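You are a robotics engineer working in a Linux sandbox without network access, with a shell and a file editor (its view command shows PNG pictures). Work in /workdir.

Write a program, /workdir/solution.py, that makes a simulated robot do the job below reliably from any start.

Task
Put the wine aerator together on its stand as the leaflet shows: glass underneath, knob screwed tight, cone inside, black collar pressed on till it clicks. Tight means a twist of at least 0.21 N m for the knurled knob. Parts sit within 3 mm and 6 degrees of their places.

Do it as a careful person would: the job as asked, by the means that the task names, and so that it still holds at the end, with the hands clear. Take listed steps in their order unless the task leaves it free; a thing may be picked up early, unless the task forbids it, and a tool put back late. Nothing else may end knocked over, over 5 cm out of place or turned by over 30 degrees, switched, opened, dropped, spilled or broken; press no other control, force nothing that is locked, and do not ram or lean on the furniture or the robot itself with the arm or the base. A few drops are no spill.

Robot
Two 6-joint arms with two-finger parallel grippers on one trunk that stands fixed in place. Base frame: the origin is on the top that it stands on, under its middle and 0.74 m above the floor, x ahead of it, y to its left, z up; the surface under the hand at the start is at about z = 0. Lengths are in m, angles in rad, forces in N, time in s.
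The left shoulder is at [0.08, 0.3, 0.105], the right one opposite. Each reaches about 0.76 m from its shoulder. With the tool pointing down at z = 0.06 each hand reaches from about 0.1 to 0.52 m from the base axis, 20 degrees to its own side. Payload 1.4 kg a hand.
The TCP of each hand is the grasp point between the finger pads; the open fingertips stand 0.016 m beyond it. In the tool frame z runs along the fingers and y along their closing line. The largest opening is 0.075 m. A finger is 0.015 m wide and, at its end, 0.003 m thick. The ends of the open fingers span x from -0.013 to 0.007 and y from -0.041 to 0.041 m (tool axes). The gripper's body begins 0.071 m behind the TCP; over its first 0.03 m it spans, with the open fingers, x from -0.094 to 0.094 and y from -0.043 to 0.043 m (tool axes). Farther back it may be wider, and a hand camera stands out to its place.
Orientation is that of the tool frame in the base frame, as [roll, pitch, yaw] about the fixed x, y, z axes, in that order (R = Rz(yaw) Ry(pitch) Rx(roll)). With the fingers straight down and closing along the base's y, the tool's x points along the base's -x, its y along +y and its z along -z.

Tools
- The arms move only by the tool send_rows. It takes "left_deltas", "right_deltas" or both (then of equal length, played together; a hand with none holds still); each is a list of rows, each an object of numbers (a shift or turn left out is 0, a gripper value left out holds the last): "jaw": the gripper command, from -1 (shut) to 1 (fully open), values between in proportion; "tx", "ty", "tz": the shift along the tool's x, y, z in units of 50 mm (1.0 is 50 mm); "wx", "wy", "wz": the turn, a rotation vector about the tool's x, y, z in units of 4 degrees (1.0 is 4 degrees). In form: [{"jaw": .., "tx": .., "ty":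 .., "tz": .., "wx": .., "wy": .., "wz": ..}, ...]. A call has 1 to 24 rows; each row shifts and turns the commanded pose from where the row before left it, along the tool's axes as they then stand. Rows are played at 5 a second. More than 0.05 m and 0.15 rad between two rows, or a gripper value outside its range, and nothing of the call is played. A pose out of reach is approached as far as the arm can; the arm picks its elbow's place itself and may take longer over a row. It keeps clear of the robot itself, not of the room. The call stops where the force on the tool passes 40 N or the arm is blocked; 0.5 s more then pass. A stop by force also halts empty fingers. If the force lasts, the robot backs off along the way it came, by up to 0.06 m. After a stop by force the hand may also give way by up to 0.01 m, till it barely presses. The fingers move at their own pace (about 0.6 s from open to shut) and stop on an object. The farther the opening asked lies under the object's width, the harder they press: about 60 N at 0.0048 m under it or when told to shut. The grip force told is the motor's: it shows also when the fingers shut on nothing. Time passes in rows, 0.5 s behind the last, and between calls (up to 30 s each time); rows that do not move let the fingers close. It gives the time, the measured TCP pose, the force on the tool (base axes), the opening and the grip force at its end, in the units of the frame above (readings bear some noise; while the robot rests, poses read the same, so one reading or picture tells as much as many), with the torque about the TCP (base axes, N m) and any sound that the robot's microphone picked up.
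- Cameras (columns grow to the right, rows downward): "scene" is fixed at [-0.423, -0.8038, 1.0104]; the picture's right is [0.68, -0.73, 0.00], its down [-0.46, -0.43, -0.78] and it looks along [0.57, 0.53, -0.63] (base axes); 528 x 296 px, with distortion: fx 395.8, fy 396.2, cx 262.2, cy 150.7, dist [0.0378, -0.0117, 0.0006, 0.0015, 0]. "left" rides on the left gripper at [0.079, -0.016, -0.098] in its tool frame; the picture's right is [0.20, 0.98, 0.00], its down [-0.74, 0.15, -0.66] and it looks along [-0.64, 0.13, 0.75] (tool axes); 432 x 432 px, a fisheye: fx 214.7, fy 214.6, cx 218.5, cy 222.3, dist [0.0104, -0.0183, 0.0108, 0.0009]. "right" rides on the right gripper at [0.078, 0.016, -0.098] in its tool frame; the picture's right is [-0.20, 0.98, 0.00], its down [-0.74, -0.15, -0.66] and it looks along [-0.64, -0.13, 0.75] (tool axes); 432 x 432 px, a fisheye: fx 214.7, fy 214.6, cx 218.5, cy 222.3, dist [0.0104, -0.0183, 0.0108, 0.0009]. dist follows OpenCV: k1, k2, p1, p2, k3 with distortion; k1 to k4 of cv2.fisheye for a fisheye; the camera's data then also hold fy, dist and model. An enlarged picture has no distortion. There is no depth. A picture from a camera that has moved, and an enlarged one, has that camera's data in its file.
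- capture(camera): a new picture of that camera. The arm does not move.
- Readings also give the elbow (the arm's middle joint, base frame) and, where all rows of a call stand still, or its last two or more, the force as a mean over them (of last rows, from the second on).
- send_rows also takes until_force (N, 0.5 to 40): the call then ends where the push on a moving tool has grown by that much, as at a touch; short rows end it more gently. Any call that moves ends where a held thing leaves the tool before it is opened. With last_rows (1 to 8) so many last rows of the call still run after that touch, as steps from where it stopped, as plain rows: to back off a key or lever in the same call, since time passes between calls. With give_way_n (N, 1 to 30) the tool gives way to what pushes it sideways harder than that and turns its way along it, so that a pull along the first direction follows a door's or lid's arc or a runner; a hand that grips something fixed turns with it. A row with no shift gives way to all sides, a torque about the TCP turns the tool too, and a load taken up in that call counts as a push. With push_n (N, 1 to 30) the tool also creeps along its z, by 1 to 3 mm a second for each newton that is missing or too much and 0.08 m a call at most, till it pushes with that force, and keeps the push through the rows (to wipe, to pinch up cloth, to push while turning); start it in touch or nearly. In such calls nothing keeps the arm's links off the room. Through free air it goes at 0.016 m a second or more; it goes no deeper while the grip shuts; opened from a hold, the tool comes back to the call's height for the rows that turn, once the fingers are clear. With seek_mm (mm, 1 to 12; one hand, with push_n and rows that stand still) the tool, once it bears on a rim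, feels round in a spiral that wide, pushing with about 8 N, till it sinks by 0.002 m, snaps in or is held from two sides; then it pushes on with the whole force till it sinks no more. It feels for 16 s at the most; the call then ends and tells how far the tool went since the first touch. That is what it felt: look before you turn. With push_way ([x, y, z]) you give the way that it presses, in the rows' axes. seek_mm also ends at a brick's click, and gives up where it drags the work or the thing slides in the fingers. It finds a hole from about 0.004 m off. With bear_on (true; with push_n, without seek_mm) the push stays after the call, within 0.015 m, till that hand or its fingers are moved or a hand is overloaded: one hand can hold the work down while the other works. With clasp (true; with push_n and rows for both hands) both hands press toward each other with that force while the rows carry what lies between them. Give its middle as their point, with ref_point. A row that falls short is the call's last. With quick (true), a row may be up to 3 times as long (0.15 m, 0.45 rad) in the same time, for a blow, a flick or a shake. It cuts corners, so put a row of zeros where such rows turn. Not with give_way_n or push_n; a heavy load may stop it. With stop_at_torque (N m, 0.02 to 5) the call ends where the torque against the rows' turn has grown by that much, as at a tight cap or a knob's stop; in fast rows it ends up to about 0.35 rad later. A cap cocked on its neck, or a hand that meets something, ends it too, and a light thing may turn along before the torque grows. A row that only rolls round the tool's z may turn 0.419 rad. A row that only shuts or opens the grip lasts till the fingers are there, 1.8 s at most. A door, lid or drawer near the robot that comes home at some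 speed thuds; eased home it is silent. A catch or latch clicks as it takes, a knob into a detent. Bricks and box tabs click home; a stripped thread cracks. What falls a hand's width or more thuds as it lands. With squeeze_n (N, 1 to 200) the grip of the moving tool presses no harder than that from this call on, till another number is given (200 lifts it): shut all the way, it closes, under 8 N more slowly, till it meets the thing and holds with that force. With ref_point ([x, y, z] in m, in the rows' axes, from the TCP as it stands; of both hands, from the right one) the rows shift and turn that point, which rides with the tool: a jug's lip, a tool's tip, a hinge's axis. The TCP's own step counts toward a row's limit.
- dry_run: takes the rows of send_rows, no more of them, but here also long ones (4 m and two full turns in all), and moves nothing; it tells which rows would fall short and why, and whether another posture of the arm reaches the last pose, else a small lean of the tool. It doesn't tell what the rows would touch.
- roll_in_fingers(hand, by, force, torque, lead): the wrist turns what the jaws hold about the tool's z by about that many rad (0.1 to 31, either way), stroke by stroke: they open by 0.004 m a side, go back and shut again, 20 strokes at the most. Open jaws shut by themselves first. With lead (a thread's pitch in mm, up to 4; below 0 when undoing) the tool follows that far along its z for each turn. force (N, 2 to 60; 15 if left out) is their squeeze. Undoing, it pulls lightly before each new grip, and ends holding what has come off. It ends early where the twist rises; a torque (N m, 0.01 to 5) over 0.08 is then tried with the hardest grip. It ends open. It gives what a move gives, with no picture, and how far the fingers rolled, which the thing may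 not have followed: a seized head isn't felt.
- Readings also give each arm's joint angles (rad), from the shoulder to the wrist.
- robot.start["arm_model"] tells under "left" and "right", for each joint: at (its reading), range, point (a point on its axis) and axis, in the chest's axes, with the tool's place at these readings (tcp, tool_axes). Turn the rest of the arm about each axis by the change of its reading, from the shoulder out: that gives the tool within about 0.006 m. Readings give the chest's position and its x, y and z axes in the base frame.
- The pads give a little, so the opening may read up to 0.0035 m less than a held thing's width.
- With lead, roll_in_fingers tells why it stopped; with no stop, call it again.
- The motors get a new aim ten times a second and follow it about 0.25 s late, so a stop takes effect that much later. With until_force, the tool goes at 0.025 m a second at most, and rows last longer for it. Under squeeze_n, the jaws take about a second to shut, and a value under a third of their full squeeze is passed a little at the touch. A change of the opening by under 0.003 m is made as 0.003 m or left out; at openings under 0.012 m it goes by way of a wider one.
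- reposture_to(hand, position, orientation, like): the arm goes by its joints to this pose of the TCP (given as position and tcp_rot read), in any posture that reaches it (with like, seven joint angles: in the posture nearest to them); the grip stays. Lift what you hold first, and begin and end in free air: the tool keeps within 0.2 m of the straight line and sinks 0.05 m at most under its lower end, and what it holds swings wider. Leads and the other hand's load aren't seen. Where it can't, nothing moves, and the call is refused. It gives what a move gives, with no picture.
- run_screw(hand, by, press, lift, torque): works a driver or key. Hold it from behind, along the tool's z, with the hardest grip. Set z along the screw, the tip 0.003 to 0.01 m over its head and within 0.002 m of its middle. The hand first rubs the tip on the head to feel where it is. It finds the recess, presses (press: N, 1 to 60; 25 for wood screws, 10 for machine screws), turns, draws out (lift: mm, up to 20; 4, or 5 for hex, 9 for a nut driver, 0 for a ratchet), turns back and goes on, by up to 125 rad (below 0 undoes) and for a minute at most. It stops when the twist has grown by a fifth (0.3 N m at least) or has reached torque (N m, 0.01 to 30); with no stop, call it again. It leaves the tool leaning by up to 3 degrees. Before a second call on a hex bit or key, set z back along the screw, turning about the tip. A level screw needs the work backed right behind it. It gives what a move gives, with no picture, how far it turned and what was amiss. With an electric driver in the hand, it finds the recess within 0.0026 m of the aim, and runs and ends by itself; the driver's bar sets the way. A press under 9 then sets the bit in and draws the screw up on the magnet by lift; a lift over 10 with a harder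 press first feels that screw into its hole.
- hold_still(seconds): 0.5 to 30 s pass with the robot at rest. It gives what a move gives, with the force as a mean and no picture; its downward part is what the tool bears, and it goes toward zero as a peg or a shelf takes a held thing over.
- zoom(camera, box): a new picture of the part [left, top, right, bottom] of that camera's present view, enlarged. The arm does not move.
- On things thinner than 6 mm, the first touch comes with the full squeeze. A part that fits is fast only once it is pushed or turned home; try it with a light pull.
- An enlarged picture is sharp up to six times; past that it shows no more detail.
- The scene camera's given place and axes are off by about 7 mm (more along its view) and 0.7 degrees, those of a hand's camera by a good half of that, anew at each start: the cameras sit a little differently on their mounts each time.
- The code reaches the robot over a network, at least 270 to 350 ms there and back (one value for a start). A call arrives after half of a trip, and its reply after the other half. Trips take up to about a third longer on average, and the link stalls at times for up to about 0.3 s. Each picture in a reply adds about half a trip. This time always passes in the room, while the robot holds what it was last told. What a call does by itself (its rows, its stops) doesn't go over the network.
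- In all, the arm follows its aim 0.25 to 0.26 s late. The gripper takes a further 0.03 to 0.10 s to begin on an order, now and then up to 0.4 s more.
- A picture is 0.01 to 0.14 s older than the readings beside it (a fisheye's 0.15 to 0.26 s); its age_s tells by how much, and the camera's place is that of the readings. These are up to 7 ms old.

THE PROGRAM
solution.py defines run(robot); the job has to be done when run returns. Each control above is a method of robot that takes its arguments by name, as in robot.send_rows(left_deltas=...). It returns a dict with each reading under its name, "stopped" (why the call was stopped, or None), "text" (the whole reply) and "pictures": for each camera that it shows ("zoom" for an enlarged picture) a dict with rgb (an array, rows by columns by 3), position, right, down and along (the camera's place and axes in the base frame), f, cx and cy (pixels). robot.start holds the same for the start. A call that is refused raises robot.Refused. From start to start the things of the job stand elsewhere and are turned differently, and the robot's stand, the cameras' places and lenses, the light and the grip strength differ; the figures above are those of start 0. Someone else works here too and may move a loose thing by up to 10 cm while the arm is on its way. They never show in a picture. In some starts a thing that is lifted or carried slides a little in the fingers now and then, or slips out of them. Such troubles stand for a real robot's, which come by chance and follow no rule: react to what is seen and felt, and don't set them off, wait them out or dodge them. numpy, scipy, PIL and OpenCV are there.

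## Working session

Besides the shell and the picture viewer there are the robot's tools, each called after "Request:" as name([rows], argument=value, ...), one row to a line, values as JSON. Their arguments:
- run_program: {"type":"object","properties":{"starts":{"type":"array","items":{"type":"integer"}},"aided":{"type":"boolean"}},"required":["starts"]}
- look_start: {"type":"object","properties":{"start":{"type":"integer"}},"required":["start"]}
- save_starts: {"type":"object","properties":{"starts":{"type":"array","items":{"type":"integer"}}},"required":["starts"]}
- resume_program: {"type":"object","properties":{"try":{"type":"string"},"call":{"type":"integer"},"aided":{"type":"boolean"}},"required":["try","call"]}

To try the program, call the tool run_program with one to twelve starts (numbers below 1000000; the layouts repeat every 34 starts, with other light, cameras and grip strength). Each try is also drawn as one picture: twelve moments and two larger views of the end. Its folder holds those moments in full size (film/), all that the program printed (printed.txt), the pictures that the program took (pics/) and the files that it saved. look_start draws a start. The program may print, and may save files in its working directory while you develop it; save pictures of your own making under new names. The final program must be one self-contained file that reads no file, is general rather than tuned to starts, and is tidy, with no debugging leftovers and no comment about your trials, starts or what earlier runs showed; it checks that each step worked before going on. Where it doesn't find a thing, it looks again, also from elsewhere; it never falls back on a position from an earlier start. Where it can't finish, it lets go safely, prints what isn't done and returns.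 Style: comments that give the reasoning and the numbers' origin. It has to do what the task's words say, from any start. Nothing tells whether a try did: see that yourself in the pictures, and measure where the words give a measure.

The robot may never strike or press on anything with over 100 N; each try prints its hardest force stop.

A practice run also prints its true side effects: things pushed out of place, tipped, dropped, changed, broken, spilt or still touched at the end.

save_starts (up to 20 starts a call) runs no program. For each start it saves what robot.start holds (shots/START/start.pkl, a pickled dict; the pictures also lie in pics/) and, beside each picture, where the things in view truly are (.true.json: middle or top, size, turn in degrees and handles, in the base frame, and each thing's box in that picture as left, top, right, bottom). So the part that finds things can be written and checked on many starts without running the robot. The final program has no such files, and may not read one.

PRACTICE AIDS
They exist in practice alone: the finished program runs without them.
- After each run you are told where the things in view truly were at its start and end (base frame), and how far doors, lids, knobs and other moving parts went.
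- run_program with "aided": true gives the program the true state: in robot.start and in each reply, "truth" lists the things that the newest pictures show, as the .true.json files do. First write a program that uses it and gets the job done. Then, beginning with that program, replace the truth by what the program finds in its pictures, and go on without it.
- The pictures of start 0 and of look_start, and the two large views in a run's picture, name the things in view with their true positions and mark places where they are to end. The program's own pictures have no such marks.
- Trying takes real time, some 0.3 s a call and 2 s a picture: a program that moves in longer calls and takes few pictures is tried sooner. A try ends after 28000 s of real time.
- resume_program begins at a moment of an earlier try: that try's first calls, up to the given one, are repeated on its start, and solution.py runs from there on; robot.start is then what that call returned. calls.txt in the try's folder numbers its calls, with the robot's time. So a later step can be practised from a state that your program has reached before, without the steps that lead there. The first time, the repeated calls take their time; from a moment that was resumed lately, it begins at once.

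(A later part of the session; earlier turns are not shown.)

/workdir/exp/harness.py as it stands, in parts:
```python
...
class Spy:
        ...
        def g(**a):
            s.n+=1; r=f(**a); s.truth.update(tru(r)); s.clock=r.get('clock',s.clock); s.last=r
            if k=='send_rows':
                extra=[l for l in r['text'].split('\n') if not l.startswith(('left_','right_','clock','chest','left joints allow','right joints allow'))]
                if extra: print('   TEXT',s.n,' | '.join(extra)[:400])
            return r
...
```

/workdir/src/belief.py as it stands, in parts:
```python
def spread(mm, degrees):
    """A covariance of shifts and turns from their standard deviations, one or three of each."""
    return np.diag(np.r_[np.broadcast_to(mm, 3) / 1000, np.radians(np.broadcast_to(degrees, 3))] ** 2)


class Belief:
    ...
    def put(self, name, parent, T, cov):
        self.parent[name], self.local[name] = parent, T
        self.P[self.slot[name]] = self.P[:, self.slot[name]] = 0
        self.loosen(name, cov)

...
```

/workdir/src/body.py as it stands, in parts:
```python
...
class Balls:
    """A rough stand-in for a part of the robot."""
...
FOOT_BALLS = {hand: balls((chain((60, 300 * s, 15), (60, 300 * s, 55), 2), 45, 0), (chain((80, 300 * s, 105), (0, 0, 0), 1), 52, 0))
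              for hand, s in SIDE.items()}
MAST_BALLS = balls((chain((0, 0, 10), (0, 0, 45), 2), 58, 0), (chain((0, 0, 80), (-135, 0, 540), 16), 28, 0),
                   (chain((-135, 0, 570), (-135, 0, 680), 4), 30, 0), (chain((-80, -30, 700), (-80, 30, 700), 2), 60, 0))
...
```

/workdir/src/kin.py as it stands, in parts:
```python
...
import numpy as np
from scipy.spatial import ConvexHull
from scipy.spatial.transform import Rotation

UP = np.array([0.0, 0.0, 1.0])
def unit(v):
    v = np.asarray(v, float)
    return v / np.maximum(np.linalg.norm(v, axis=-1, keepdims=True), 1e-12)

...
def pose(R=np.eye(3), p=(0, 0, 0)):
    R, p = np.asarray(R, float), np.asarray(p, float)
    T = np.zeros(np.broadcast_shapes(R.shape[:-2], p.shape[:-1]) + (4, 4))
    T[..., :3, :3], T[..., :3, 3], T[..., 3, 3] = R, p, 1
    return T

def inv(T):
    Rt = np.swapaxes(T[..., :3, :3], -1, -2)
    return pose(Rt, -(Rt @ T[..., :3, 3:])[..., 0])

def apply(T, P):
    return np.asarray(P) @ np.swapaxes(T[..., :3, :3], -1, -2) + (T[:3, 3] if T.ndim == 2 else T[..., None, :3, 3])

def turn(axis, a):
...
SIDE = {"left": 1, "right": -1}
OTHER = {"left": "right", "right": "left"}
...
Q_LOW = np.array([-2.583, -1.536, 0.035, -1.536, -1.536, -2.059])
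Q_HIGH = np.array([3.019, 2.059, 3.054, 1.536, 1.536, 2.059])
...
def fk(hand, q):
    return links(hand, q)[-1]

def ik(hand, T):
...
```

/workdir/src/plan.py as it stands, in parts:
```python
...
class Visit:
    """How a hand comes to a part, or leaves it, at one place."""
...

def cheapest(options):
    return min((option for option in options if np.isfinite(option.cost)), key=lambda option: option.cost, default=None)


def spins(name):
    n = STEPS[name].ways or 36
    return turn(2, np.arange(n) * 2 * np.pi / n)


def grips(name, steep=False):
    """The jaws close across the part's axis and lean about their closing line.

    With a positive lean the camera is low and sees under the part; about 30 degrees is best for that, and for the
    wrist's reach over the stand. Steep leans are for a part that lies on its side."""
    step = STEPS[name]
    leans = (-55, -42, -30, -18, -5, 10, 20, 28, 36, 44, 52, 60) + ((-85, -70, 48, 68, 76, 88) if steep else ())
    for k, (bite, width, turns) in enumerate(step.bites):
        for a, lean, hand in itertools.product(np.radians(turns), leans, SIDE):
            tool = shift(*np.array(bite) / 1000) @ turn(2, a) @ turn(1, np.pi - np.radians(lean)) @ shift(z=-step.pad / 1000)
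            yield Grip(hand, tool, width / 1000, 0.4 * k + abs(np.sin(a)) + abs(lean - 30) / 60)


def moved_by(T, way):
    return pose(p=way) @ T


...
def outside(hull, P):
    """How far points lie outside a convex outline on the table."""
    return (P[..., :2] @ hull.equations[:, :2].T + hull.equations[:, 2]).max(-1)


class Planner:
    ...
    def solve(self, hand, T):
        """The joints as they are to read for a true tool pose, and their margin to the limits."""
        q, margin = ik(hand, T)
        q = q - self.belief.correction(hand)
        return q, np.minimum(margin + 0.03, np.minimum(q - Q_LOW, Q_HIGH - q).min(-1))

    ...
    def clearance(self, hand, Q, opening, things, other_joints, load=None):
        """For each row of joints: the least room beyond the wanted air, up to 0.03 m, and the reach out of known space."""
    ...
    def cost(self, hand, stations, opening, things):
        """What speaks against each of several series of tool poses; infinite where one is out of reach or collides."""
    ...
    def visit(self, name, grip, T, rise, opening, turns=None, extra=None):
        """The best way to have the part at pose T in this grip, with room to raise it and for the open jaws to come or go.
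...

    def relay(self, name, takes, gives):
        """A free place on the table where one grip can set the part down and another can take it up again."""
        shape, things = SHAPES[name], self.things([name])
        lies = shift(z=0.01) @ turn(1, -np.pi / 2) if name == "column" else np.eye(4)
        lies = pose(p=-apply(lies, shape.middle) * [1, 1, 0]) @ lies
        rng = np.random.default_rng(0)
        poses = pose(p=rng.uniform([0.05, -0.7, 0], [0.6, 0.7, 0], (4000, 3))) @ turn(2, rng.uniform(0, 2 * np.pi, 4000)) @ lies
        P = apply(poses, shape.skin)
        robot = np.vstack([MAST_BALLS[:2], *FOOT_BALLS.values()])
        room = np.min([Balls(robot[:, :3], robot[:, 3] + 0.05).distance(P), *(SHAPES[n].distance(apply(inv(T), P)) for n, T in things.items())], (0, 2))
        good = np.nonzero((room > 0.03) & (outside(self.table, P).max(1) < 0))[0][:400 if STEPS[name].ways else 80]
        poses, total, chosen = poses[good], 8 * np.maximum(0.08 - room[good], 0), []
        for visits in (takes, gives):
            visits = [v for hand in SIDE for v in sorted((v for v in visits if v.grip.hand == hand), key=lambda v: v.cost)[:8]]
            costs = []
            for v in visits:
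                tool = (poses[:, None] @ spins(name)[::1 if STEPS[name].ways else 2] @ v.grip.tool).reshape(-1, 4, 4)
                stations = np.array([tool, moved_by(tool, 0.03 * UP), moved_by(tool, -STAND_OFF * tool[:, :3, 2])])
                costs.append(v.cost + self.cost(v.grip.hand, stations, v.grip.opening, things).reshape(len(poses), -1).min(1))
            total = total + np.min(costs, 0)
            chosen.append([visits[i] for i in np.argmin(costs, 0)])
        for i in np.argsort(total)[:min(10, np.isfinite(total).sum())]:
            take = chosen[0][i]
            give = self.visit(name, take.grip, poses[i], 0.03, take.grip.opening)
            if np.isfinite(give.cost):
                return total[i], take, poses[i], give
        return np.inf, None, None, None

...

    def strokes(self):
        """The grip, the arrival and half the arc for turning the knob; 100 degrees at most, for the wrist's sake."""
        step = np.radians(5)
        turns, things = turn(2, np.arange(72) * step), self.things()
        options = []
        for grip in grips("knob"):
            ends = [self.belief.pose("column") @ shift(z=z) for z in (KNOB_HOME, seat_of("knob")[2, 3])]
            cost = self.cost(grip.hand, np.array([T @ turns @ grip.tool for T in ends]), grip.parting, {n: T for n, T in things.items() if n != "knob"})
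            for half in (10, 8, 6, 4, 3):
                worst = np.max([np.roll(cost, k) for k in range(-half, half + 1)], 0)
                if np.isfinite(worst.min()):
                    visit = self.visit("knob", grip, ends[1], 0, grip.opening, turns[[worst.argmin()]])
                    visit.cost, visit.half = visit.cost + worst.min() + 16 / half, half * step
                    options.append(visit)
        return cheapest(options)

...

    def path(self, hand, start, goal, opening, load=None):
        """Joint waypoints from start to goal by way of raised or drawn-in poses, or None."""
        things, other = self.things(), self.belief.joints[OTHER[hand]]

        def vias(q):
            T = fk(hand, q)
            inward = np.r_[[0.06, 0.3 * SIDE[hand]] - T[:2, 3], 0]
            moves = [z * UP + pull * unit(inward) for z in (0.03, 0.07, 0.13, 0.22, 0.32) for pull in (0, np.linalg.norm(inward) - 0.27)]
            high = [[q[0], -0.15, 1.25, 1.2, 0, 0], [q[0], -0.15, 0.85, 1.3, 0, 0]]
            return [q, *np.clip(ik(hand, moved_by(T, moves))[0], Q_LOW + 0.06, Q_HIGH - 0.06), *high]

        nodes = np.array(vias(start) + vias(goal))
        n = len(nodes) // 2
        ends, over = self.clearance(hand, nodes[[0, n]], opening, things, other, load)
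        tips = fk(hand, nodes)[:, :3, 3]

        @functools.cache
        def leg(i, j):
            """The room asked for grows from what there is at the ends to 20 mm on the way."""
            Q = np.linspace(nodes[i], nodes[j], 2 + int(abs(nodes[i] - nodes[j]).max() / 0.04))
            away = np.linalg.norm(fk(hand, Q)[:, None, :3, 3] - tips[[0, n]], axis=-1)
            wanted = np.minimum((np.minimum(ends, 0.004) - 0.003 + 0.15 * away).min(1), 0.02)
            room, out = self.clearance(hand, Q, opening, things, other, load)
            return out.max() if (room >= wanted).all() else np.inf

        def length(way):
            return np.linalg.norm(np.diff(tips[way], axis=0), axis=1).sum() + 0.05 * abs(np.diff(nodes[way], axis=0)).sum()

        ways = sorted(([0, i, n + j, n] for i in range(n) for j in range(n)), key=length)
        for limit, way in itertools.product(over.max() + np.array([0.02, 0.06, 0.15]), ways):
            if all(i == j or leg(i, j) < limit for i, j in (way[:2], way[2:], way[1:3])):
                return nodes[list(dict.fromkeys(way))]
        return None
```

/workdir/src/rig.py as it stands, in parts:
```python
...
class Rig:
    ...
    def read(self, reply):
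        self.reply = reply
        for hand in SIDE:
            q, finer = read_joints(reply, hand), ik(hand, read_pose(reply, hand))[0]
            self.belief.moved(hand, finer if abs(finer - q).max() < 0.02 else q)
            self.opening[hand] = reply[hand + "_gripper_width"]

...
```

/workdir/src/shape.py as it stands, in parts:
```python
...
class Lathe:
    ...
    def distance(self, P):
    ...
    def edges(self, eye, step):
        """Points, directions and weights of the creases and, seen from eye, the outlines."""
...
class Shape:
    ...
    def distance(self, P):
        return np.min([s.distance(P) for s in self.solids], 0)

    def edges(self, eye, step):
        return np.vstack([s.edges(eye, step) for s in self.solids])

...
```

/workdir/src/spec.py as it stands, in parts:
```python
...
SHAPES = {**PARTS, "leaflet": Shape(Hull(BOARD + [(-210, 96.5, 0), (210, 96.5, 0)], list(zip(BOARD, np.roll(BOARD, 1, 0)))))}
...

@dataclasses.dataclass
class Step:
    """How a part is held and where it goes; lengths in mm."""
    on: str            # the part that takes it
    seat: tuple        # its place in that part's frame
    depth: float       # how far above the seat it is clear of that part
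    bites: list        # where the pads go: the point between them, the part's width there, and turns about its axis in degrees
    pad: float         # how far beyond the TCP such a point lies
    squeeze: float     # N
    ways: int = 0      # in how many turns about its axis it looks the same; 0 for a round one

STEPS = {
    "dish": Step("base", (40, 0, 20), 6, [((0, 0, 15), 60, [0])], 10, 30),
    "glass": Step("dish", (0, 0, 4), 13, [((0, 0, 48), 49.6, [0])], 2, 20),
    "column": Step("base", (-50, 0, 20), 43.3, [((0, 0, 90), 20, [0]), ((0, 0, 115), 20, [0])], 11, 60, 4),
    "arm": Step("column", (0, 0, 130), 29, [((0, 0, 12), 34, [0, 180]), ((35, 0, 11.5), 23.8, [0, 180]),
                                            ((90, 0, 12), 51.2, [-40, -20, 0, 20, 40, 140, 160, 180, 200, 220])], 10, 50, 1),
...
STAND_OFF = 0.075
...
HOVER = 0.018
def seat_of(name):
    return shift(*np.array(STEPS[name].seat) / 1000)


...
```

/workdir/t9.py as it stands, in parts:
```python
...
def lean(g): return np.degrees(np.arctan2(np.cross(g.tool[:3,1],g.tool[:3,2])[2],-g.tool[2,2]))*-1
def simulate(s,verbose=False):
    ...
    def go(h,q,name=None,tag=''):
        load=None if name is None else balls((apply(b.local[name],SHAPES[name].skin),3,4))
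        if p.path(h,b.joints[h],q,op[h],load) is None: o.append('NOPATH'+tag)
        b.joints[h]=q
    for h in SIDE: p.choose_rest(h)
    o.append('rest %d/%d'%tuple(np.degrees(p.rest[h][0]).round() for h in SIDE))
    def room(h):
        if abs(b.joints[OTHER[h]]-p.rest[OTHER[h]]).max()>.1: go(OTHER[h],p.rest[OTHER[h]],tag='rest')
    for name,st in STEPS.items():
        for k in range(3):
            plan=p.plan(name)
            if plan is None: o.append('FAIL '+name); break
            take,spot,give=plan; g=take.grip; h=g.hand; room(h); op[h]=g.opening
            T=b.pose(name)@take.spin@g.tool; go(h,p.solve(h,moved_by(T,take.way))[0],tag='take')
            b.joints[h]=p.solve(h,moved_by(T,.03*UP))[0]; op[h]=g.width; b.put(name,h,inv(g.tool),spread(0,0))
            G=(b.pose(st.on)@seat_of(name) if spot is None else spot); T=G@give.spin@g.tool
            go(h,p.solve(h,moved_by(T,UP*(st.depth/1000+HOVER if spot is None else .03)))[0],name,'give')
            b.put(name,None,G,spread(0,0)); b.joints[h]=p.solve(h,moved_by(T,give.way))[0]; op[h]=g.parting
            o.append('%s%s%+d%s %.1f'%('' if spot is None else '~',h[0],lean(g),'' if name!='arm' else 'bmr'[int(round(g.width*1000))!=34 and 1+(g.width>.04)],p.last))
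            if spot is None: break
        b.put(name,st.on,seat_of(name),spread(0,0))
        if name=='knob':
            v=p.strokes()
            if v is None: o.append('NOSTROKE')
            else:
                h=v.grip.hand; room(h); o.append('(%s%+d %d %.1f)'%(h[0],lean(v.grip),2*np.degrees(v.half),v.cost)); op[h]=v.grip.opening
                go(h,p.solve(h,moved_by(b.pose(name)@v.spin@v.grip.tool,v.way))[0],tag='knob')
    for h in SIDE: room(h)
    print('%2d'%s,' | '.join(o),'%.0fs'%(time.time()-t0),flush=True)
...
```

```bash
cd /workdir && export OMP_NUM_THREADS=1 OPENBLAS_NUM_THREADS=1; python - <<'E'
s=open('src/plan.py').read()
s=s.replace("leans = (-55, -42, -30, -18, -5, 10, 20, 28, 36, 44, 52, 60) + ((-85, -70, 48, 68, 76, 88) if steep else ())",
 "leans = (-55, -42, -30, -18, -5, 10, 20, 28, 36, 43, 48, 53, 60) + ((-85, -70, 68, 76, 88) if steep else ())")
a=s.index("    def relay("); e=s.index("    def strokes(")
s=s[:a]+'''    def relay(self, name, takes, gives, later):
        """A free place on the table where one grip can set the part down and another can take it up again later."""
        shape, things = SHAPES[name], {**later.things([name]), **self.things([name])}
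        rests = RESTS[name][:2 if name == "column" else 1]
        rng = np.random.default_rng(0)
        kind = rng.integers(len(rests), size=4000)
        poses = pose(p=rng.uniform([0.05, -0.7, 0], [0.6, 0.7, 0], (4000, 3))) @ turn(2, rng.uniform(0, 2 * np.pi, 4000)) @ rests[kind]
        P = apply(poses, shape.skin)
        robot = np.vstack([MAST_BALLS[:2], *FOOT_BALLS.values()])
        room = np.min([Balls(robot[:, :3], robot[:, 3] + 0.05).distance(P), *(SHAPES[n].distance(apply(inv(T), P)) for n, T in things.items())], (0, 2))
        good = np.nonzero((room > 0.03) & (outside(self.table, P).max(1) < 0))[0][:500 if STEPS[name].ways else 80]
        # Stood on end, the column tips at 7 degrees: that is the last choice.
        poses, total, chosen = poses[good], 8 * np.maximum(0.08 - room[good], 0) + 7 * kind[good], []
        for planner, visits in ((self, takes), (later, gives)):
            visits = [v for hand in SIDE for v in sorted((v for v in visits if v.grip.hand == hand), key=lambda v: v.cost)[:12]]
            costs, things = [], planner.things([name])
            for v in visits:
                tool = (poses[:, None] @ spins(name)[::1 if STEPS[name].ways else 2] @ v.grip.tool).reshape(-1, 4, 4)
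                stations = np.array([tool, moved_by(tool, 0.03 * UP), moved_by(tool, -STAND_OFF * tool[:, :3, 2])])
                costs.append(v.cost + planner.cost(v.grip.hand, stations, v.grip.opening, things).reshape(len(poses), -1).min(1))
            total = total + np.min(costs, 0)
            chosen.append([visits[i] for i in np.argmin(costs, 0)])
        for i in np.argsort(total)[:min(10, np.isfinite(total).sum())]:
            give = self.visit(name, chosen[0][i].grip, poses[i], 0.03, chosen[0][i].grip.opening)
            if np.isfinite(give.cost):
                return Plan(total[i] + 3, chosen[0][i], give, poses[i])
        return Plan(np.inf)

    def takes(self, name):
        lying = self.belief.pose(name)[2, 2] < 0.7
        return [take for grip in grips(name, lying or name == "column") if np.isfinite((take := self.take(name, grip)).cost)]

    def gives(self, name):
        return [give for grip in grips(name, name == "column") if np.isfinite((give := self.give(name, grip)).cost)]

    def direct(self, name, takes):
        return cheapest(Plan(take.cost + give.cost, take, give) for take in takes for give in [self.give(name, take.grip)])

    def plan(self, name, held=None):
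        """How to bring a part to its seat; by way of the table, where no one grip serves well at both ends."""
        takes = [Visit(0, held)] if held else self.takes(name)
        plans = [self.direct(name, takes) or Plan(np.inf)]
        if plans[0].cost > 9 and takes and (gives := self.gives(name)):
            plans.append(self.relay(name, takes, gives, self))
        return cheapest(plans)

    def rescue(self, name):
        """How to move a part now, if the growing stand would bar the way to it by the time of its step."""
        later = copy.copy(self)
        later.belief = copy.deepcopy(self.belief)
        for other in itertools.takewhile(name.__ne__, STEPS):
            later.belief.put(other, STEPS[other].on, seat_of(other), spread(0, 0))
        costs = [min((take.cost for take in planner.takes(name)), default=np.inf) for planner in (self, later)]
        if costs[1] > costs[0] + 1.5 and (gives := later.gives(name)):
            return cheapest([self.relay(name, self.takes(name), gives, later)])
        return None

'''+s[e:]
a=s.index("    def path(")
s=s[:a]+'''    def path(self, hand, start, goal, opening, load=None):
        """Joint waypoints from start to goal, or None: the shortest way through a net of poses, its legs checked as needed.

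        The net is first made of raised and drawn-in poses over both ends, then also of random ones near these."""
        things, other = self.things(), self.belief.joints[OTHER[hand]]
        ends = np.array([start, goal])
        room, over = self.clearance(hand, ends, opening, things, other, load)

        def vias(q):
            T = fk(hand, q)
            inward = np.r_[[0.06, 0.3 * SIDE[hand]] - T[:2, 3], 0]
            moves = [z * UP + pull * unit(inward) for z in (0.03, 0.07, 0.13, 0.22, 0.32) for pull in (0, np.linalg.norm(inward) - 0.27)]
            return [*ik(hand, moved_by(T, moves))[0], [q[0], -0.15, 1.25, 1.2, 0, 0], [q[0], -0.15, 0.85, 1.3, 0, 0]]

        def allowed(Q, most, limit):
            """The room asked for grows from what there is at the ends to the most on the way."""
            away = np.linalg.norm(fk(hand, Q)[:, None, :3, 3] - fk(hand, ends)[:, :3, 3], axis=-1)
            wanted = np.minimum((np.minimum(room, 0.004) - 0.003 + 7 * most * away).min(1), most)
            have, out = self.clearance(hand, Q, opening, things, other, load)
            return (have >= wanted) & (out < over.max() + limit)

        rng = np.random.default_rng(0)
        seeds = np.array([*ends, *vias(start), *vias(goal)])
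        for extra, most, limit in ((0, 0.02, 0.02), (0, 0.02, 0.06), (120, 0.015, 0.06), (200, 0.006, 0.15)):
            nodes = seeds[rng.integers(len(seeds), size=extra)] + rng.normal(size=(extra, 6)) * rng.uniform(0.05, 0.4, (extra, 1))
            nodes = np.clip(np.vstack([seeds[2:], nodes]), Q_LOW + 0.06, Q_HIGH - 0.06)
            nodes = np.vstack([ends, nodes[allowed(nodes, most, limit)]])
            tips = fk(hand, nodes)[:, :3, 3]
            length = np.linalg.norm(tips - tips[:, None], axis=-1) + 0.05 * abs(nodes - nodes[:, None]).sum(-1) + 0.03
            checked = set()
            for _ in range(600):
                before = dijkstra(length, indices=1, return_predecessors=True)[1]
                if before[0] < 0:
                    break
                way = [0]
                while way[-1] != 1:
                    way.append(before[way[-1]])
                legs = [leg for leg in zip(way, way[1:]) if leg not in checked]
                if not legs:
                    return nodes[way]
                i, j = legs[-1] if legs[-1][1] == 1 else legs[0]
                if allowed(np.linspace(nodes[i], nodes[j], 2 + int(abs(nodes[i] - nodes[j]).max() / 0.04)), most, limit).all():
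                    checked |= {(i, j), (j, i)}
                else:
                    length[i, j] = length[j, i] = np.inf
        return None
'''
s=s.replace('''def cheapest(options):''','''@dataclasses.dataclass
class Plan:
    """How to take a part and set it down: in its seat, or at a spot on the table."""
    cost: float
    take: Visit = None
    give: Visit = None
    spot: np.ndarray = None


def cheapest(options):''')
open('src/plan.py','w').write(s)
s=open('src/kin.py').read()
s=s.replace("from scipy.spatial import ConvexHull\n","from scipy.sparse.csgraph import dijkstra\nfrom scipy.spatial import ConvexHull\n")
open('src/kin.py','w').write(s)
s=open('src/spec.py').read()
s+='''

def resting(name, tilts):
    """Poses in which a thing lies on the table, tipped about its y axis by these degrees, with its middle over the origin."""
    shape = SHAPES[name]
    poses = turn(1, -np.radians(tilts)) @ pose(p=-shape.middle)
    lowest = apply(poses, shape.edges(np.array([1.0, 0, 0]), 0.002)[:, :3])[..., 2].min(1)
    return pose(p=-lowest[:, None] * UP) @ poses


RESTS = {name: resting(name, tilts) for name, tilts in {
    "dish": [0, 180], "glass": [0, 88], "column": [90, 0], "arm": [0, 180], "knob": [0, 180, 90], "body": [0, 80.5, 180],
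    "cone": [0, 107], "collar": [0, 90, 180], "sieve": [0, 180]}.items()}
RESTS.update({"base": np.eye(4)[None], "leaflet": np.eye(4)[None]})
'''
open('src/spec.py','w').write(s)
s=open('t9.py').read()
a=s.index("    for name,st in STEPS.items():"); e=s.index("        b.put(name,st.on,seat_of(name)")
s=s[:a]+'''    def do(name,plan):
            st=STEPS[name]
            take,spot,give=plan.take,plan.spot,plan.give; g=take.grip; h=g.hand; room(h); op[h]=g.opening
            T=b.pose(name)@take.spin@g.tool; go(h,p.solve(h,moved_by(T,take.way))[0],tag='take')
            b.joints[h]=p.solve(h,moved_by(T,.03*UP))[0]; op[h]=g.width; b.put(name,h,inv(g.tool),spread(0,0))
            G=(b.pose(st.on)@seat_of(name) if spot is None else spot); T=G@give.spin@g.tool
            go(h,p.solve(h,moved_by(T,UP*(st.depth/1000+HOVER if spot is None else .03)))[0],name,'give')
            b.put(name,None,G,spread(0,0)); b.joints[h]=p.solve(h,moved_by(T,give.way))[0]; op[h]=g.parting
            o.append('%s%s%+d%s %.1f'%('' if spot is None else '^' if name=='column' and G[2,2]>.5 else '~',h[0],round(lean(g)),'' if name!='arm' else 'bmr'[int(round(g.width*1000))!=34 and 1+(g.width>.04)],plan.cost))
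    for name in list(STEPS)[3:]:
        plan=p.rescue(name)
        if plan: o.append('RESCUE '+name); do(name,plan)
    for name,st in STEPS.items():
        for k in range(3):
            plan=p.plan(name)
            if plan is None: o.append('FAIL '+name); break
            do(name,plan)
            if plan.spot is None: break
'''+s[e:]
open('t9.py','w').write(s)
E
(python t9.py $(seq 0 16) > tmp/o1 &  python t9.py $(seq 17 33) > tmp/o2; wait); cat tmp/o1 tmp/o2
```

```text
 0 rest -15/-15 | l+10 1.3 | r+28 0.7 | l+76 5.2 | l+20m 3.6 | r+36 0.5 | (l+36 100 2.3) | l+36 0.5 | r+36 1.0 | r+36 1.3 | l+43 0.7 8s
 1 rest 15/90 | RESCUE sieve | ~r+28 4.5 | r+10 1.3 | r+48 3.4 | ^l+88 16.2 | l+60 5.1 | r+28r 8.5 | l+48 2.4 | (l+59 59 3.6) | l+48 1.1 | l+48 0.9 | l+48 1.4 | l+48 1.6 11s
 2 rest -15/0 | l+10 1.4 | r+28 0.6 | l+76 3.9 | ~l+10b 4.7 | r+36b 1.1 | l+36 0.5 | (l+36 100 2.3) | r+36 1.2 | l+43 0.8 | ~r-18 5.1 | r+36 0.6 | r+43 0.7 14s
 3 rest -15/0 | l+10 1.1 | r+28 0.7 | ~l+76 10.9 | l+53 7.2 | r+43r 3.9 | l+28 1.2 | (r+36 100 2.3) | l+36 0.7 | l+43 1.0 | r+36 0.6 | r+36 2.2 12s
 4 rest -15/0 | l+10 1.1 | l+28 0.7 | l+68 6.9 | l+28m 4.0 | l+28 0.5 | (l+36 100 2.3) | r+36 0.7 | l+36 0.7 | r+36 0.7 | r+36 1.4 10s
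 5 rest -15/0 | l+10 1.2 | r+36 0.7 | l+76 4.5 | l-30b 4.5 | r+28 0.5 | (r+36 100 2.2) | l+36 0.5 | r+36 1.0 | r+36 0.7 | l+43 0.7 10s
 6 rest 0/-15 | l+10 1.1 | l+36 0.7 | l+76 4.3 | ~l+28b 5.9 | r+36b 1.3 | r+36 0.5 | (r+36 100 2.2) | r+28 1.7 | l+36 0.9 | r+36 1.7 | l+43 1.0 12s
 7 rest 0/-15 | l-18 3.6 | r+28 0.8 | l+76 5.6 | l+28r 4.7 | r+28 0.5 | (r+36 100 2.3) | r+36 1.3 | l+36 0.4 | r+36 1.8 | r+36 0.8 9s
 8 rest -30/0 | l+10 1.1 | r+28 0.6 | l+53 5.7 | l+36r 5.1 | l+28 0.5 | (r+36 100 2.3) | r+36 0.5 | l+36 0.5 | r+36 0.6 | r+36 0.8 8s
 9 rest 0/90 | r+10 1.1 | l+60 1.6 | ~l+88 10.5 | r+53 7.0 | ~r+20b 7.3 | r+28r 5.2 | r+28 1.0 | (r+27 100 3.2) | ~r+10 5.8 | l+60 1.3 | r+36 1.9 | r+36 1.4 | r+36 1.6 14s
10 rest 0/0 | l-18 5.2 | r+28 0.7 | ^l+76 13.0 | l+36 1.9 | l+28b 0.7 | l+28 0.5 | (r+36 100 2.3) | r+36 0.9 | l+36 2.3 | r+36 0.6 | r+43 1.6 10s
11 rest 0/-15 | l+10 1.8 | r+36 1.1 | l+76 4.8 | ~l+10b 5.8 | r+43b 2.2 | r+28 0.6 | (r+27 100 2.5) | r+36 1.9 | r+36 1.5 | l+43 0.8 | r+43 0.7 10s
12 rest -60/0 | l-18 3.5 | l+28 0.6 | l-55 7.6 | l+28b 2.0 | l+28 1.5 | (r+53 100 2.7) | l+36 2.0 | l+36 0.5 | l+36 1.3 | l-42 6.7 8s
13 rest -15/0 | l+10 2.0 | r+28 0.6 | l+76 6.3 | l+28b 1.2 | r+36 0.5 | (l+36 100 2.4) | l+36 0.5 | l+43 0.7 | r+36 1.3 | r+43 1.3 9s
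14 rest 0/-15 | l+10 1.3 | l+48 1.0 | r-55 5.0 | r+28b 1.6 | l+36 1.0 | (r+36 100 2.3) | r+28 1.4 | r+28 1.1 | r+36 2.1 | l+43 0.7 9s
15 rest 0/0 | l-18 3.8 | l+36 0.8 | l+76 4.1 | l+28b 2.2 | r+28 0.5 | (r+36 100 2.3) | l+48 1.0 | r+28 1.2 | l+48 1.0 | r+36 1.5 12s
16 rest -15/0 | l+10 1.1 | r+28 0.8 | l+53 5.1 | r+43r 3.6 | r+36 0.4 | (l+36 100 2.2) | l+36 0.5 | r+36 0.6 | l+36 0.6 | l+48 0.8 10s
17 rest 0/-30 | r+10 1.1 | l+28 0.6 | l+76 4.5 | l+43r 5.3 | l+28 0.6 | (l+36 100 2.3) | r+28 2.1 | r+36 2.4 | r+36 1.4 | r+36 2.8 8s
18 rest 0/45 | r+10 2.1 | r+36 0.7 | r+53 4.3 | r+28r 6.6 | r+36 0.5 | (r+43 100 2.5) | r+36 0.5 | r+36 0.5 | ~l+48 4.1 | r+36 0.6 | r+43 0.7 10s
19 rest 0/-60 | r+10 2.0 | r+28 1.5 | l+88 4.6 | r+36r 8.1 | r+36 1.4 | (l+53 100 2.7) | l+60 1.9 | r+28 2.0 | r+36 2.2 | r+36 2.6 8s
20 rest 0/0 | l+10 1.1 | l+36 0.9 | l+76 3.8 | r+28r 3.6 | l+36 0.4 | (l+36 100 2.4) | l+43 0.7 | r+36 1.0 | r+36 1.5 | r+36 1.6 9s
21 rest -15/0 | r+10 1.3 | r+28 0.6 | l+76 4.8 | l+28b 4.5 | l+36 0.5 | (l+36 100 2.2) | l+36 0.5 | r+36 0.6 | r+36 2.7 | r+43 1.4 9s
22 rest -15/0 | l+10 1.1 | l+28 1.0 | l+53 5.1 | ~l+20b 5.3 | l+28b 1.3 | r+28 0.8 | (l+36 100 2.3) | r+36 0.6 | r+36 0.6 | r+36 1.5 | r+43 0.7 11s
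23 rest 0/-30 | l-18 4.3 | r+28 1.4 | l+76 4.1 | r+36b 2.0 | l+36 0.5 | (r+36 100 2.2) | r+28 1.2 | l+53 1.0 | l+48 1.4 | r+36 0.8 9s
24 rest -15/0 | l+10 1.2 | l+28 0.6 | l+60 5.0 | r+43r 5.0 | r+48 0.9 | (l+36 100 2.2) | l+43 1.4 | l+36 0.5 | l+36 0.6 | r+48 1.8 9s
25 rest -15/0 | l+10 1.9 | l+28 0.6 | l+76 4.7 | l+36b 2.1 | r+36 0.4 | (l+36 100 2.3) | r+36 1.2 | r+36 0.5 | r+43 0.9 | l+43 0.6 8s
26 rest -15/-30 | l+10 1.2 | r+36 1.4 | r-55 6.4 | l+36b 2.6 | r+28 0.6 | (r+27 100 2.5) | l+36 0.6 | r+36 1.0 | r+36 0.6 | r+43 1.0 9s
27 rest -15/0 | l+10 1.1 | r+28 0.6 | l+76 4.1 | ~l-5b 4.8 | r+28b 0.4 | r+36 0.5 | (l+36 100 2.3) | l+36 0.6 | r+36 0.4 | l+36 0.5 | r+43 2.4 12s
28 rest -15/-15 | r+10 1.4 | r+28 1.8 | l+76 4.9 | l+28b 2.1 | l+36 0.4 | (l+36 100 2.2) | r+36 0.7 | r+36 0.5 | l+36 0.6 | l+48 0.9 9s
29 rest -45/0 | l+10 1.9 | l+28 1.4 | ~l+68 11.6 | r+88 6.3 | l+43r 6.0 | r+43 0.7 | (r+36 100 2.3) | r+48 0.9 | l+36 2.1 | r+48 1.5 | r+48 0.9 11s
30 rest 0/-15 | r+10 1.4 | l+28 0.6 | l+76 4.2 | ~l+10b 5.2 | l+28b 1.6 | l+36 0.5 | (l+36 100 2.3) | l+43 0.9 | l+53 1.0 | l+48 1.0 | r+43 3.5 12s
31 rest -15/0 | l+10 1.1 | r+28 1.9 | l+76 4.7 | l+48b 2.9 | r+28 1.1 | (l+36 100 2.2) | l+36 0.8 | r+36 0.6 | l+36 0.6 | l+43 0.9 10s
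32 rest -30/0 | l+10 1.3 | r+28 0.7 | l+76 6.9 | l+28m 4.0 | l+28 0.5 | (r+36 100 2.2) | l+36 0.6 | l+36 0.4 | l+43 0.9 | l+43 0.7 9s
33 rest -30/0 | l+10 1.8 | l+28 0.7 | l+76 6.6 | l+28m 3.8 | r+36 0.4 | (r+43 100 2.5) | r+43 1.9 | r+43 0.6 | l+36 0.7 | l+36 0.8 11s
```

```bash
cd /workdir && cat exp/e10.py; echo -----; cat exp/e11.py; echo ----; grep -v fit runs/023_start28/printed.txt | cut -c1-170 | tail -32
```

```text
def run(robot):
    j,ex=restore(dev(Job),Spy(robot),'/workdir/runs/022_start28/ck_k28.pkl')
    j.note=lambda *a:None
    try:
        b=j.belief; p=j.planner; grip=Grip(**ex['grip']); h=grip.hand; mid=ex['mid']; z=ex['z']
        hold=grip.tool
        def at(a,z): return b.pose('column')@shift(z=z)@turn(2,mid+a)@hold
        def state(tag,a,z):
            r=j.reply; K=inv(b.pose('column'))@b.pose(h)@inv(hold)
            j.picture('scene'); t=j.robot.truth
            print(round(np.degrees(a)),(K[:3,3]*1000).round().astype(int),round(np.degrees((np.arctan2(K[1,0],K[0,0])-mid+np.pi)%(2*np.pi)-np.pi),1),'T',r[h+'_wrist_torque'][2],'knob',t['knob']['yaw']-t['base']['yaw']-67,'base',t['base']['yaw'])
            return K
        S=np.radians(42); now=S
        for a0,a1 in ((-S,S),(-S,S),(S,-S),(S,-S),(S,-S)):
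            j.jaws(h,.046)
            b.loosen('base',spread(np.array([2,2,0]),np.array([0,0,3]))); j.look(h,['arm','knob','column'])
            Q=np.array([p.solve(h,at(a,z))[0] for a in np.linspace(now,a0,13)[1:]])
            j.play(h,j.shaken(h,Q)); j.anchor(h); j.look(h,['knob','column','arm']); j.ease(h,at(a0,z))
            j.jaws(h,0,200); print('--')
            A=np.linspace(a0,a1,8); y0=j.robot.truth['base']['yaw']
            for u,now in zip(A,A[1:]):
                Q=np.array([p.solve(h,at(a,z))[0] for a in np.linspace(u,now,4)[1:]])
                j.play(h,j.shaken(h,Q)[[0,1,8,9,10,11,12,13,14]]); K=state('turn',now,z)
                if abs(j.robot.truth['base']['yaw']-y0)>4: break
    except Exception: traceback.print_exc()
    j.dump()
-----
def run(robot):
    j,ex=restore(dev(Job),Spy(robot),'/workdir/runs/026_start28/ck_collar.pkl')
    j.note=lambda *a:None
    try:
        b=j.belief; p=j.planner; grip=Grip(**ex['grip']); h=grip.hand; spin=ex['give'][0]
        def goal(z): return b.pose('body')@shift(z=z)@spin
        def state(tag):
            r=j.reply; K=inv(b.pose('body'))@b.pose('collar')
            j.picture('scene'); t=j.robot.truth
            print(tag,(K[:3,3]*1000).round(1),np.degrees(K[:2,2]).round(1),'F',r[h+'_wrist_force'],r[h+'_grasp_force'],'collar',t['collar']['centre'],t['collar']['tilt'],'body',t['body']['centre'][2],'base',t['base']['centre'],t['base']['yaw'])
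            return K
        for z in (.094,.088,.084,.080,.076,.072):
            j.ease(h,goal(z)@inv(b.local['collar']),.002,free=False); K=state(z)
            if K[2,3]-z>.003: break
        j.checkpoint('touch',grip=grip.__dict__,spin=spin)
        T=goal(K[2,3])@inv(b.local['collar']); q=p.solve(h,T)[0]; print(q)
        for f in (4,8,12,16,20,24,28,0):
            F=-f*UP; at=goal(.097)[:3,3]
            bias=joint_twists(h,q).T@np.r_[F,np.cross(at,F)]/np.array([80,80,80,10,10,7])
            j.ease(h,T,.004,free=False,bias=bias); state(f)
        print(bias,j.reply['text'])
        b.loosen('collar',play_of('collar',2,2)); j.look(h,['collar','body','arm']); state('seen')
        j.checkpoint('pressed',grip=grip.__dict__,spin=spin)
    except Exception: traceback.print_exc()
    j.dump()
----
34 [  0.1  -0.6 147.4] 33.8 T 0.04 48.4 knob 110.0 base [0.361, 0.028] -67.0
25 [ -0.8   0.1 147.4] 25.4 T 0.07 48.8 knob 101.0 base [0.361, 0.028] -67.0
17 [ -0.6   0.2 147.1] 17.2 T 0.08 49.2 knob 93.0 base [0.361, 0.028] -67.0
8 [ -0.3  -0.  146.7] 9.2 T 0.18 48.8 knob 85.0 base [0.361, 0.028] -67.0
0 [ -0.2  -0.1 146.7] 1.5 T 0.27 48.7 knob 78.0 base [0.361, 0.028] -67.0
-8 [ -0.   -0.8 146.5] -5.8 T 0.5 48.8 knob 73.0 base [0.361, 0.028] -67.0
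-17 [  0.3  -0.6 146.8] -14.3 T 0.43 49.2 knob 70.0 base [0.361, 0.028] -68.0
-25 [  0.7  -1.9 146.6] -22.7 T 0.44 49.0 knob 67.0 base [0.359, 0.027] -70.0
-34 [  0.5   0.7 146.9] -31.4 T 0.38 49.2 knob 66.0 base [0.359, 0.027] -70.0
-42 [  0.7  -0.9 147.2] -40.0 T 0.42 49.1 knob 66.0 base [0.359, 0.027] -70.0
      knob [  0.3601  -0.0483 145.6753]
 27 1025s cpu   2 CHECKPOINT t0
34 [ -0.9   0.6 144.7] 35.8 T 0.42 49.9 knob 65.0 base [0.359, 0.027] -70.0
25 [ -2.5   1.4 144.6] 27.7 T 0.41 50.3 knob 65.0 base [0.359, 0.027] -70.0
17 [ -2.2   2.6 144. ] 19.1 T 0.43 49.0 knob 64.0 base [0.359, 0.027] -70.0
8 [ -2.    2.7 143.7] 11.0 T 0.42 49.3 knob 64.0 base [0.359, 0.026] -70.0
0 [ -1.6   2.8 143.6] 2.5 T 0.5 49.9 knob 63.0 base [0.359, 0.026] -70.0
-8 [  0.5   2.9 143.5] -6.7 T 0.38 50.4 knob 58.0 base [0.355, 0.022] -74.0
-17 [  3.1   2.  143.3] -15.2 T 0.41 50.3 knob 54.0 base [0.351, 0.018] -79.0
-25 [  6.2   0.9 143.3] -24.3 T 0.38 49.2 knob 48.0 base [0.345, 0.015] -84.0
```

```bash
cd /workdir && df -h . | tail -1; ls runs/026_start28 runs/026_start28/pics | head -20; head -c 600 runs/026_start28/calls.txt; grep -v "fit[0-9]" runs/019_start28/printed.txt | cut -c1-150 | head -60
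```

```text
/dev/vda        252G  2.6G   79G   4% /
runs/026_start28:
calls.txt
ck_body.pkl
ck_collar.pkl
ck_cone.pkl
film
film.png
fits.pkl
pics
printed.txt
solution.py

runs/026_start28/pics:
475_zoom.json
475_zoom.png
479_zoom.json
479_zoom.png
481_zoom.json
481_zoom.png
483_zoom.json
1 0.5 s zoom
2 1.3 s zoom
3 2.0 s zoom
4 2.6 s zoom
5 3.3 s zoom
6 4.0 s zoom
7 10.8 s send_rows
8 12.0 s send_rows
9 13.0 s send_rows
10 18.7 s send_rows
11 20.3 s send_rows
12 20.6 s zoom
13 25.4 s send_rows
14 25.7 s zoom
15 30.3 s send_rows
16 30.7 s zoom
17 34.5 s send_rows
18 34.8 s zoom
19 36.8 s send_rows
20 40.9 s send_rows
21 41.2 s zoom
22 47.3 s send_rows
23 51.5 s send_rows
24 51.9 s capture
25 52.6 s zoom
26 53.5 s zoom
27 57.5 s send_rows
28 57.8 s zoom
29 61.8 s send_rows
30 62.1 s zoom
31 66.9 s send_rows
32 70.7 s send_rows
33 71.1 s zoom
34 75.2 s send_rows
35 76.4 s send_ro  1  393s cpu   1 start cmd 0 0 is [  0.2  -0.3 152.7] -0.1 F [-1.1, -0.9, -4.4] T [0.09, -0.07, -0.02] 0.0311
      truth [('knob', [0.344, 0.074, 0.185], 84.0, 0), ('base', [0.362, 0.028, 0.03], -68.0, 0), ('column', [0.343, 0.074, 0.1], -68.0, 0)]
[-0.2  0.  -1.  -0.1  0.1  0. ]
  3  398s cpu   1 up cmd 0 158.0 is [  0.8  -0.2 153.8] 0.0 F [4.1, 5.1, 0.3] T [-0.04, 0.01, -0.05] 0.0311
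      truth [('knob', [0.343, 0.074, 0.186], 84.0, 0), ('base', [0.362, 0.028, 0.03], -68.0, 0), ('column', [0.343, 0.074, 0.1], -68.0, 0)]
  5  403s cpu   1 up cmd 0 162.0 is [  1.   -1.9 156.4] 0.0 F [-2.6, -2.1, -3.9] T [0.01, -0.01, 0.02] 0.0311
      truth [('knob', [0.342, 0.073, 0.188], 84.0, 1), ('base', [0.362, 0.028, 0.03], -68.0, 0), ('column', [0.343, 0.074, 0.1], -68.0, 0)]
  7  408s cpu   1 up cmd 0 168.0 is [ -1.    1.4 180.1] -0.1 F [2.1, 2.1, 1.4] T [-0.04, 0.02, -0.02] 0.0311
      truth [('knob', [0.344, 0.075, 0.212], 84.0, 4), ('base', [0.362, 0.028, 0.03], -68.0, 0), ('column', [0.343, 0.074, 0.1], -68.0, 0)]
  9  413s cpu   1 swing cmd 20 168.0 is [ -0.6  -0.2 168.7] 20.1 F [0.3, 0.3, -0.8] T [-0.01, 0.06, 0.01] 0.0311
      truth [('knob', [0.343, 0.075, 0.201], 104.0, 2), ('base', [0.362, 0.028, 0.03], -68.0, 0), ('column', [0.343, 0.074, 0.1], -68.0, 0)]
 11  418s cpu   1 swing cmd 40 168.0 is [ -0.8   1.8 169.3] 40.0 F [0.6, 0.7, -0.9] T [-0.01, -0.03, 0.04] 0.0311
      truth [('knob', [0.345, 0.075, 0.201], 124.0, 2), ('base', [0.362, 0.028, 0.03], -68.0, 0), ('column', [0.343, 0.074, 0.1], -68.0, 0)]
```

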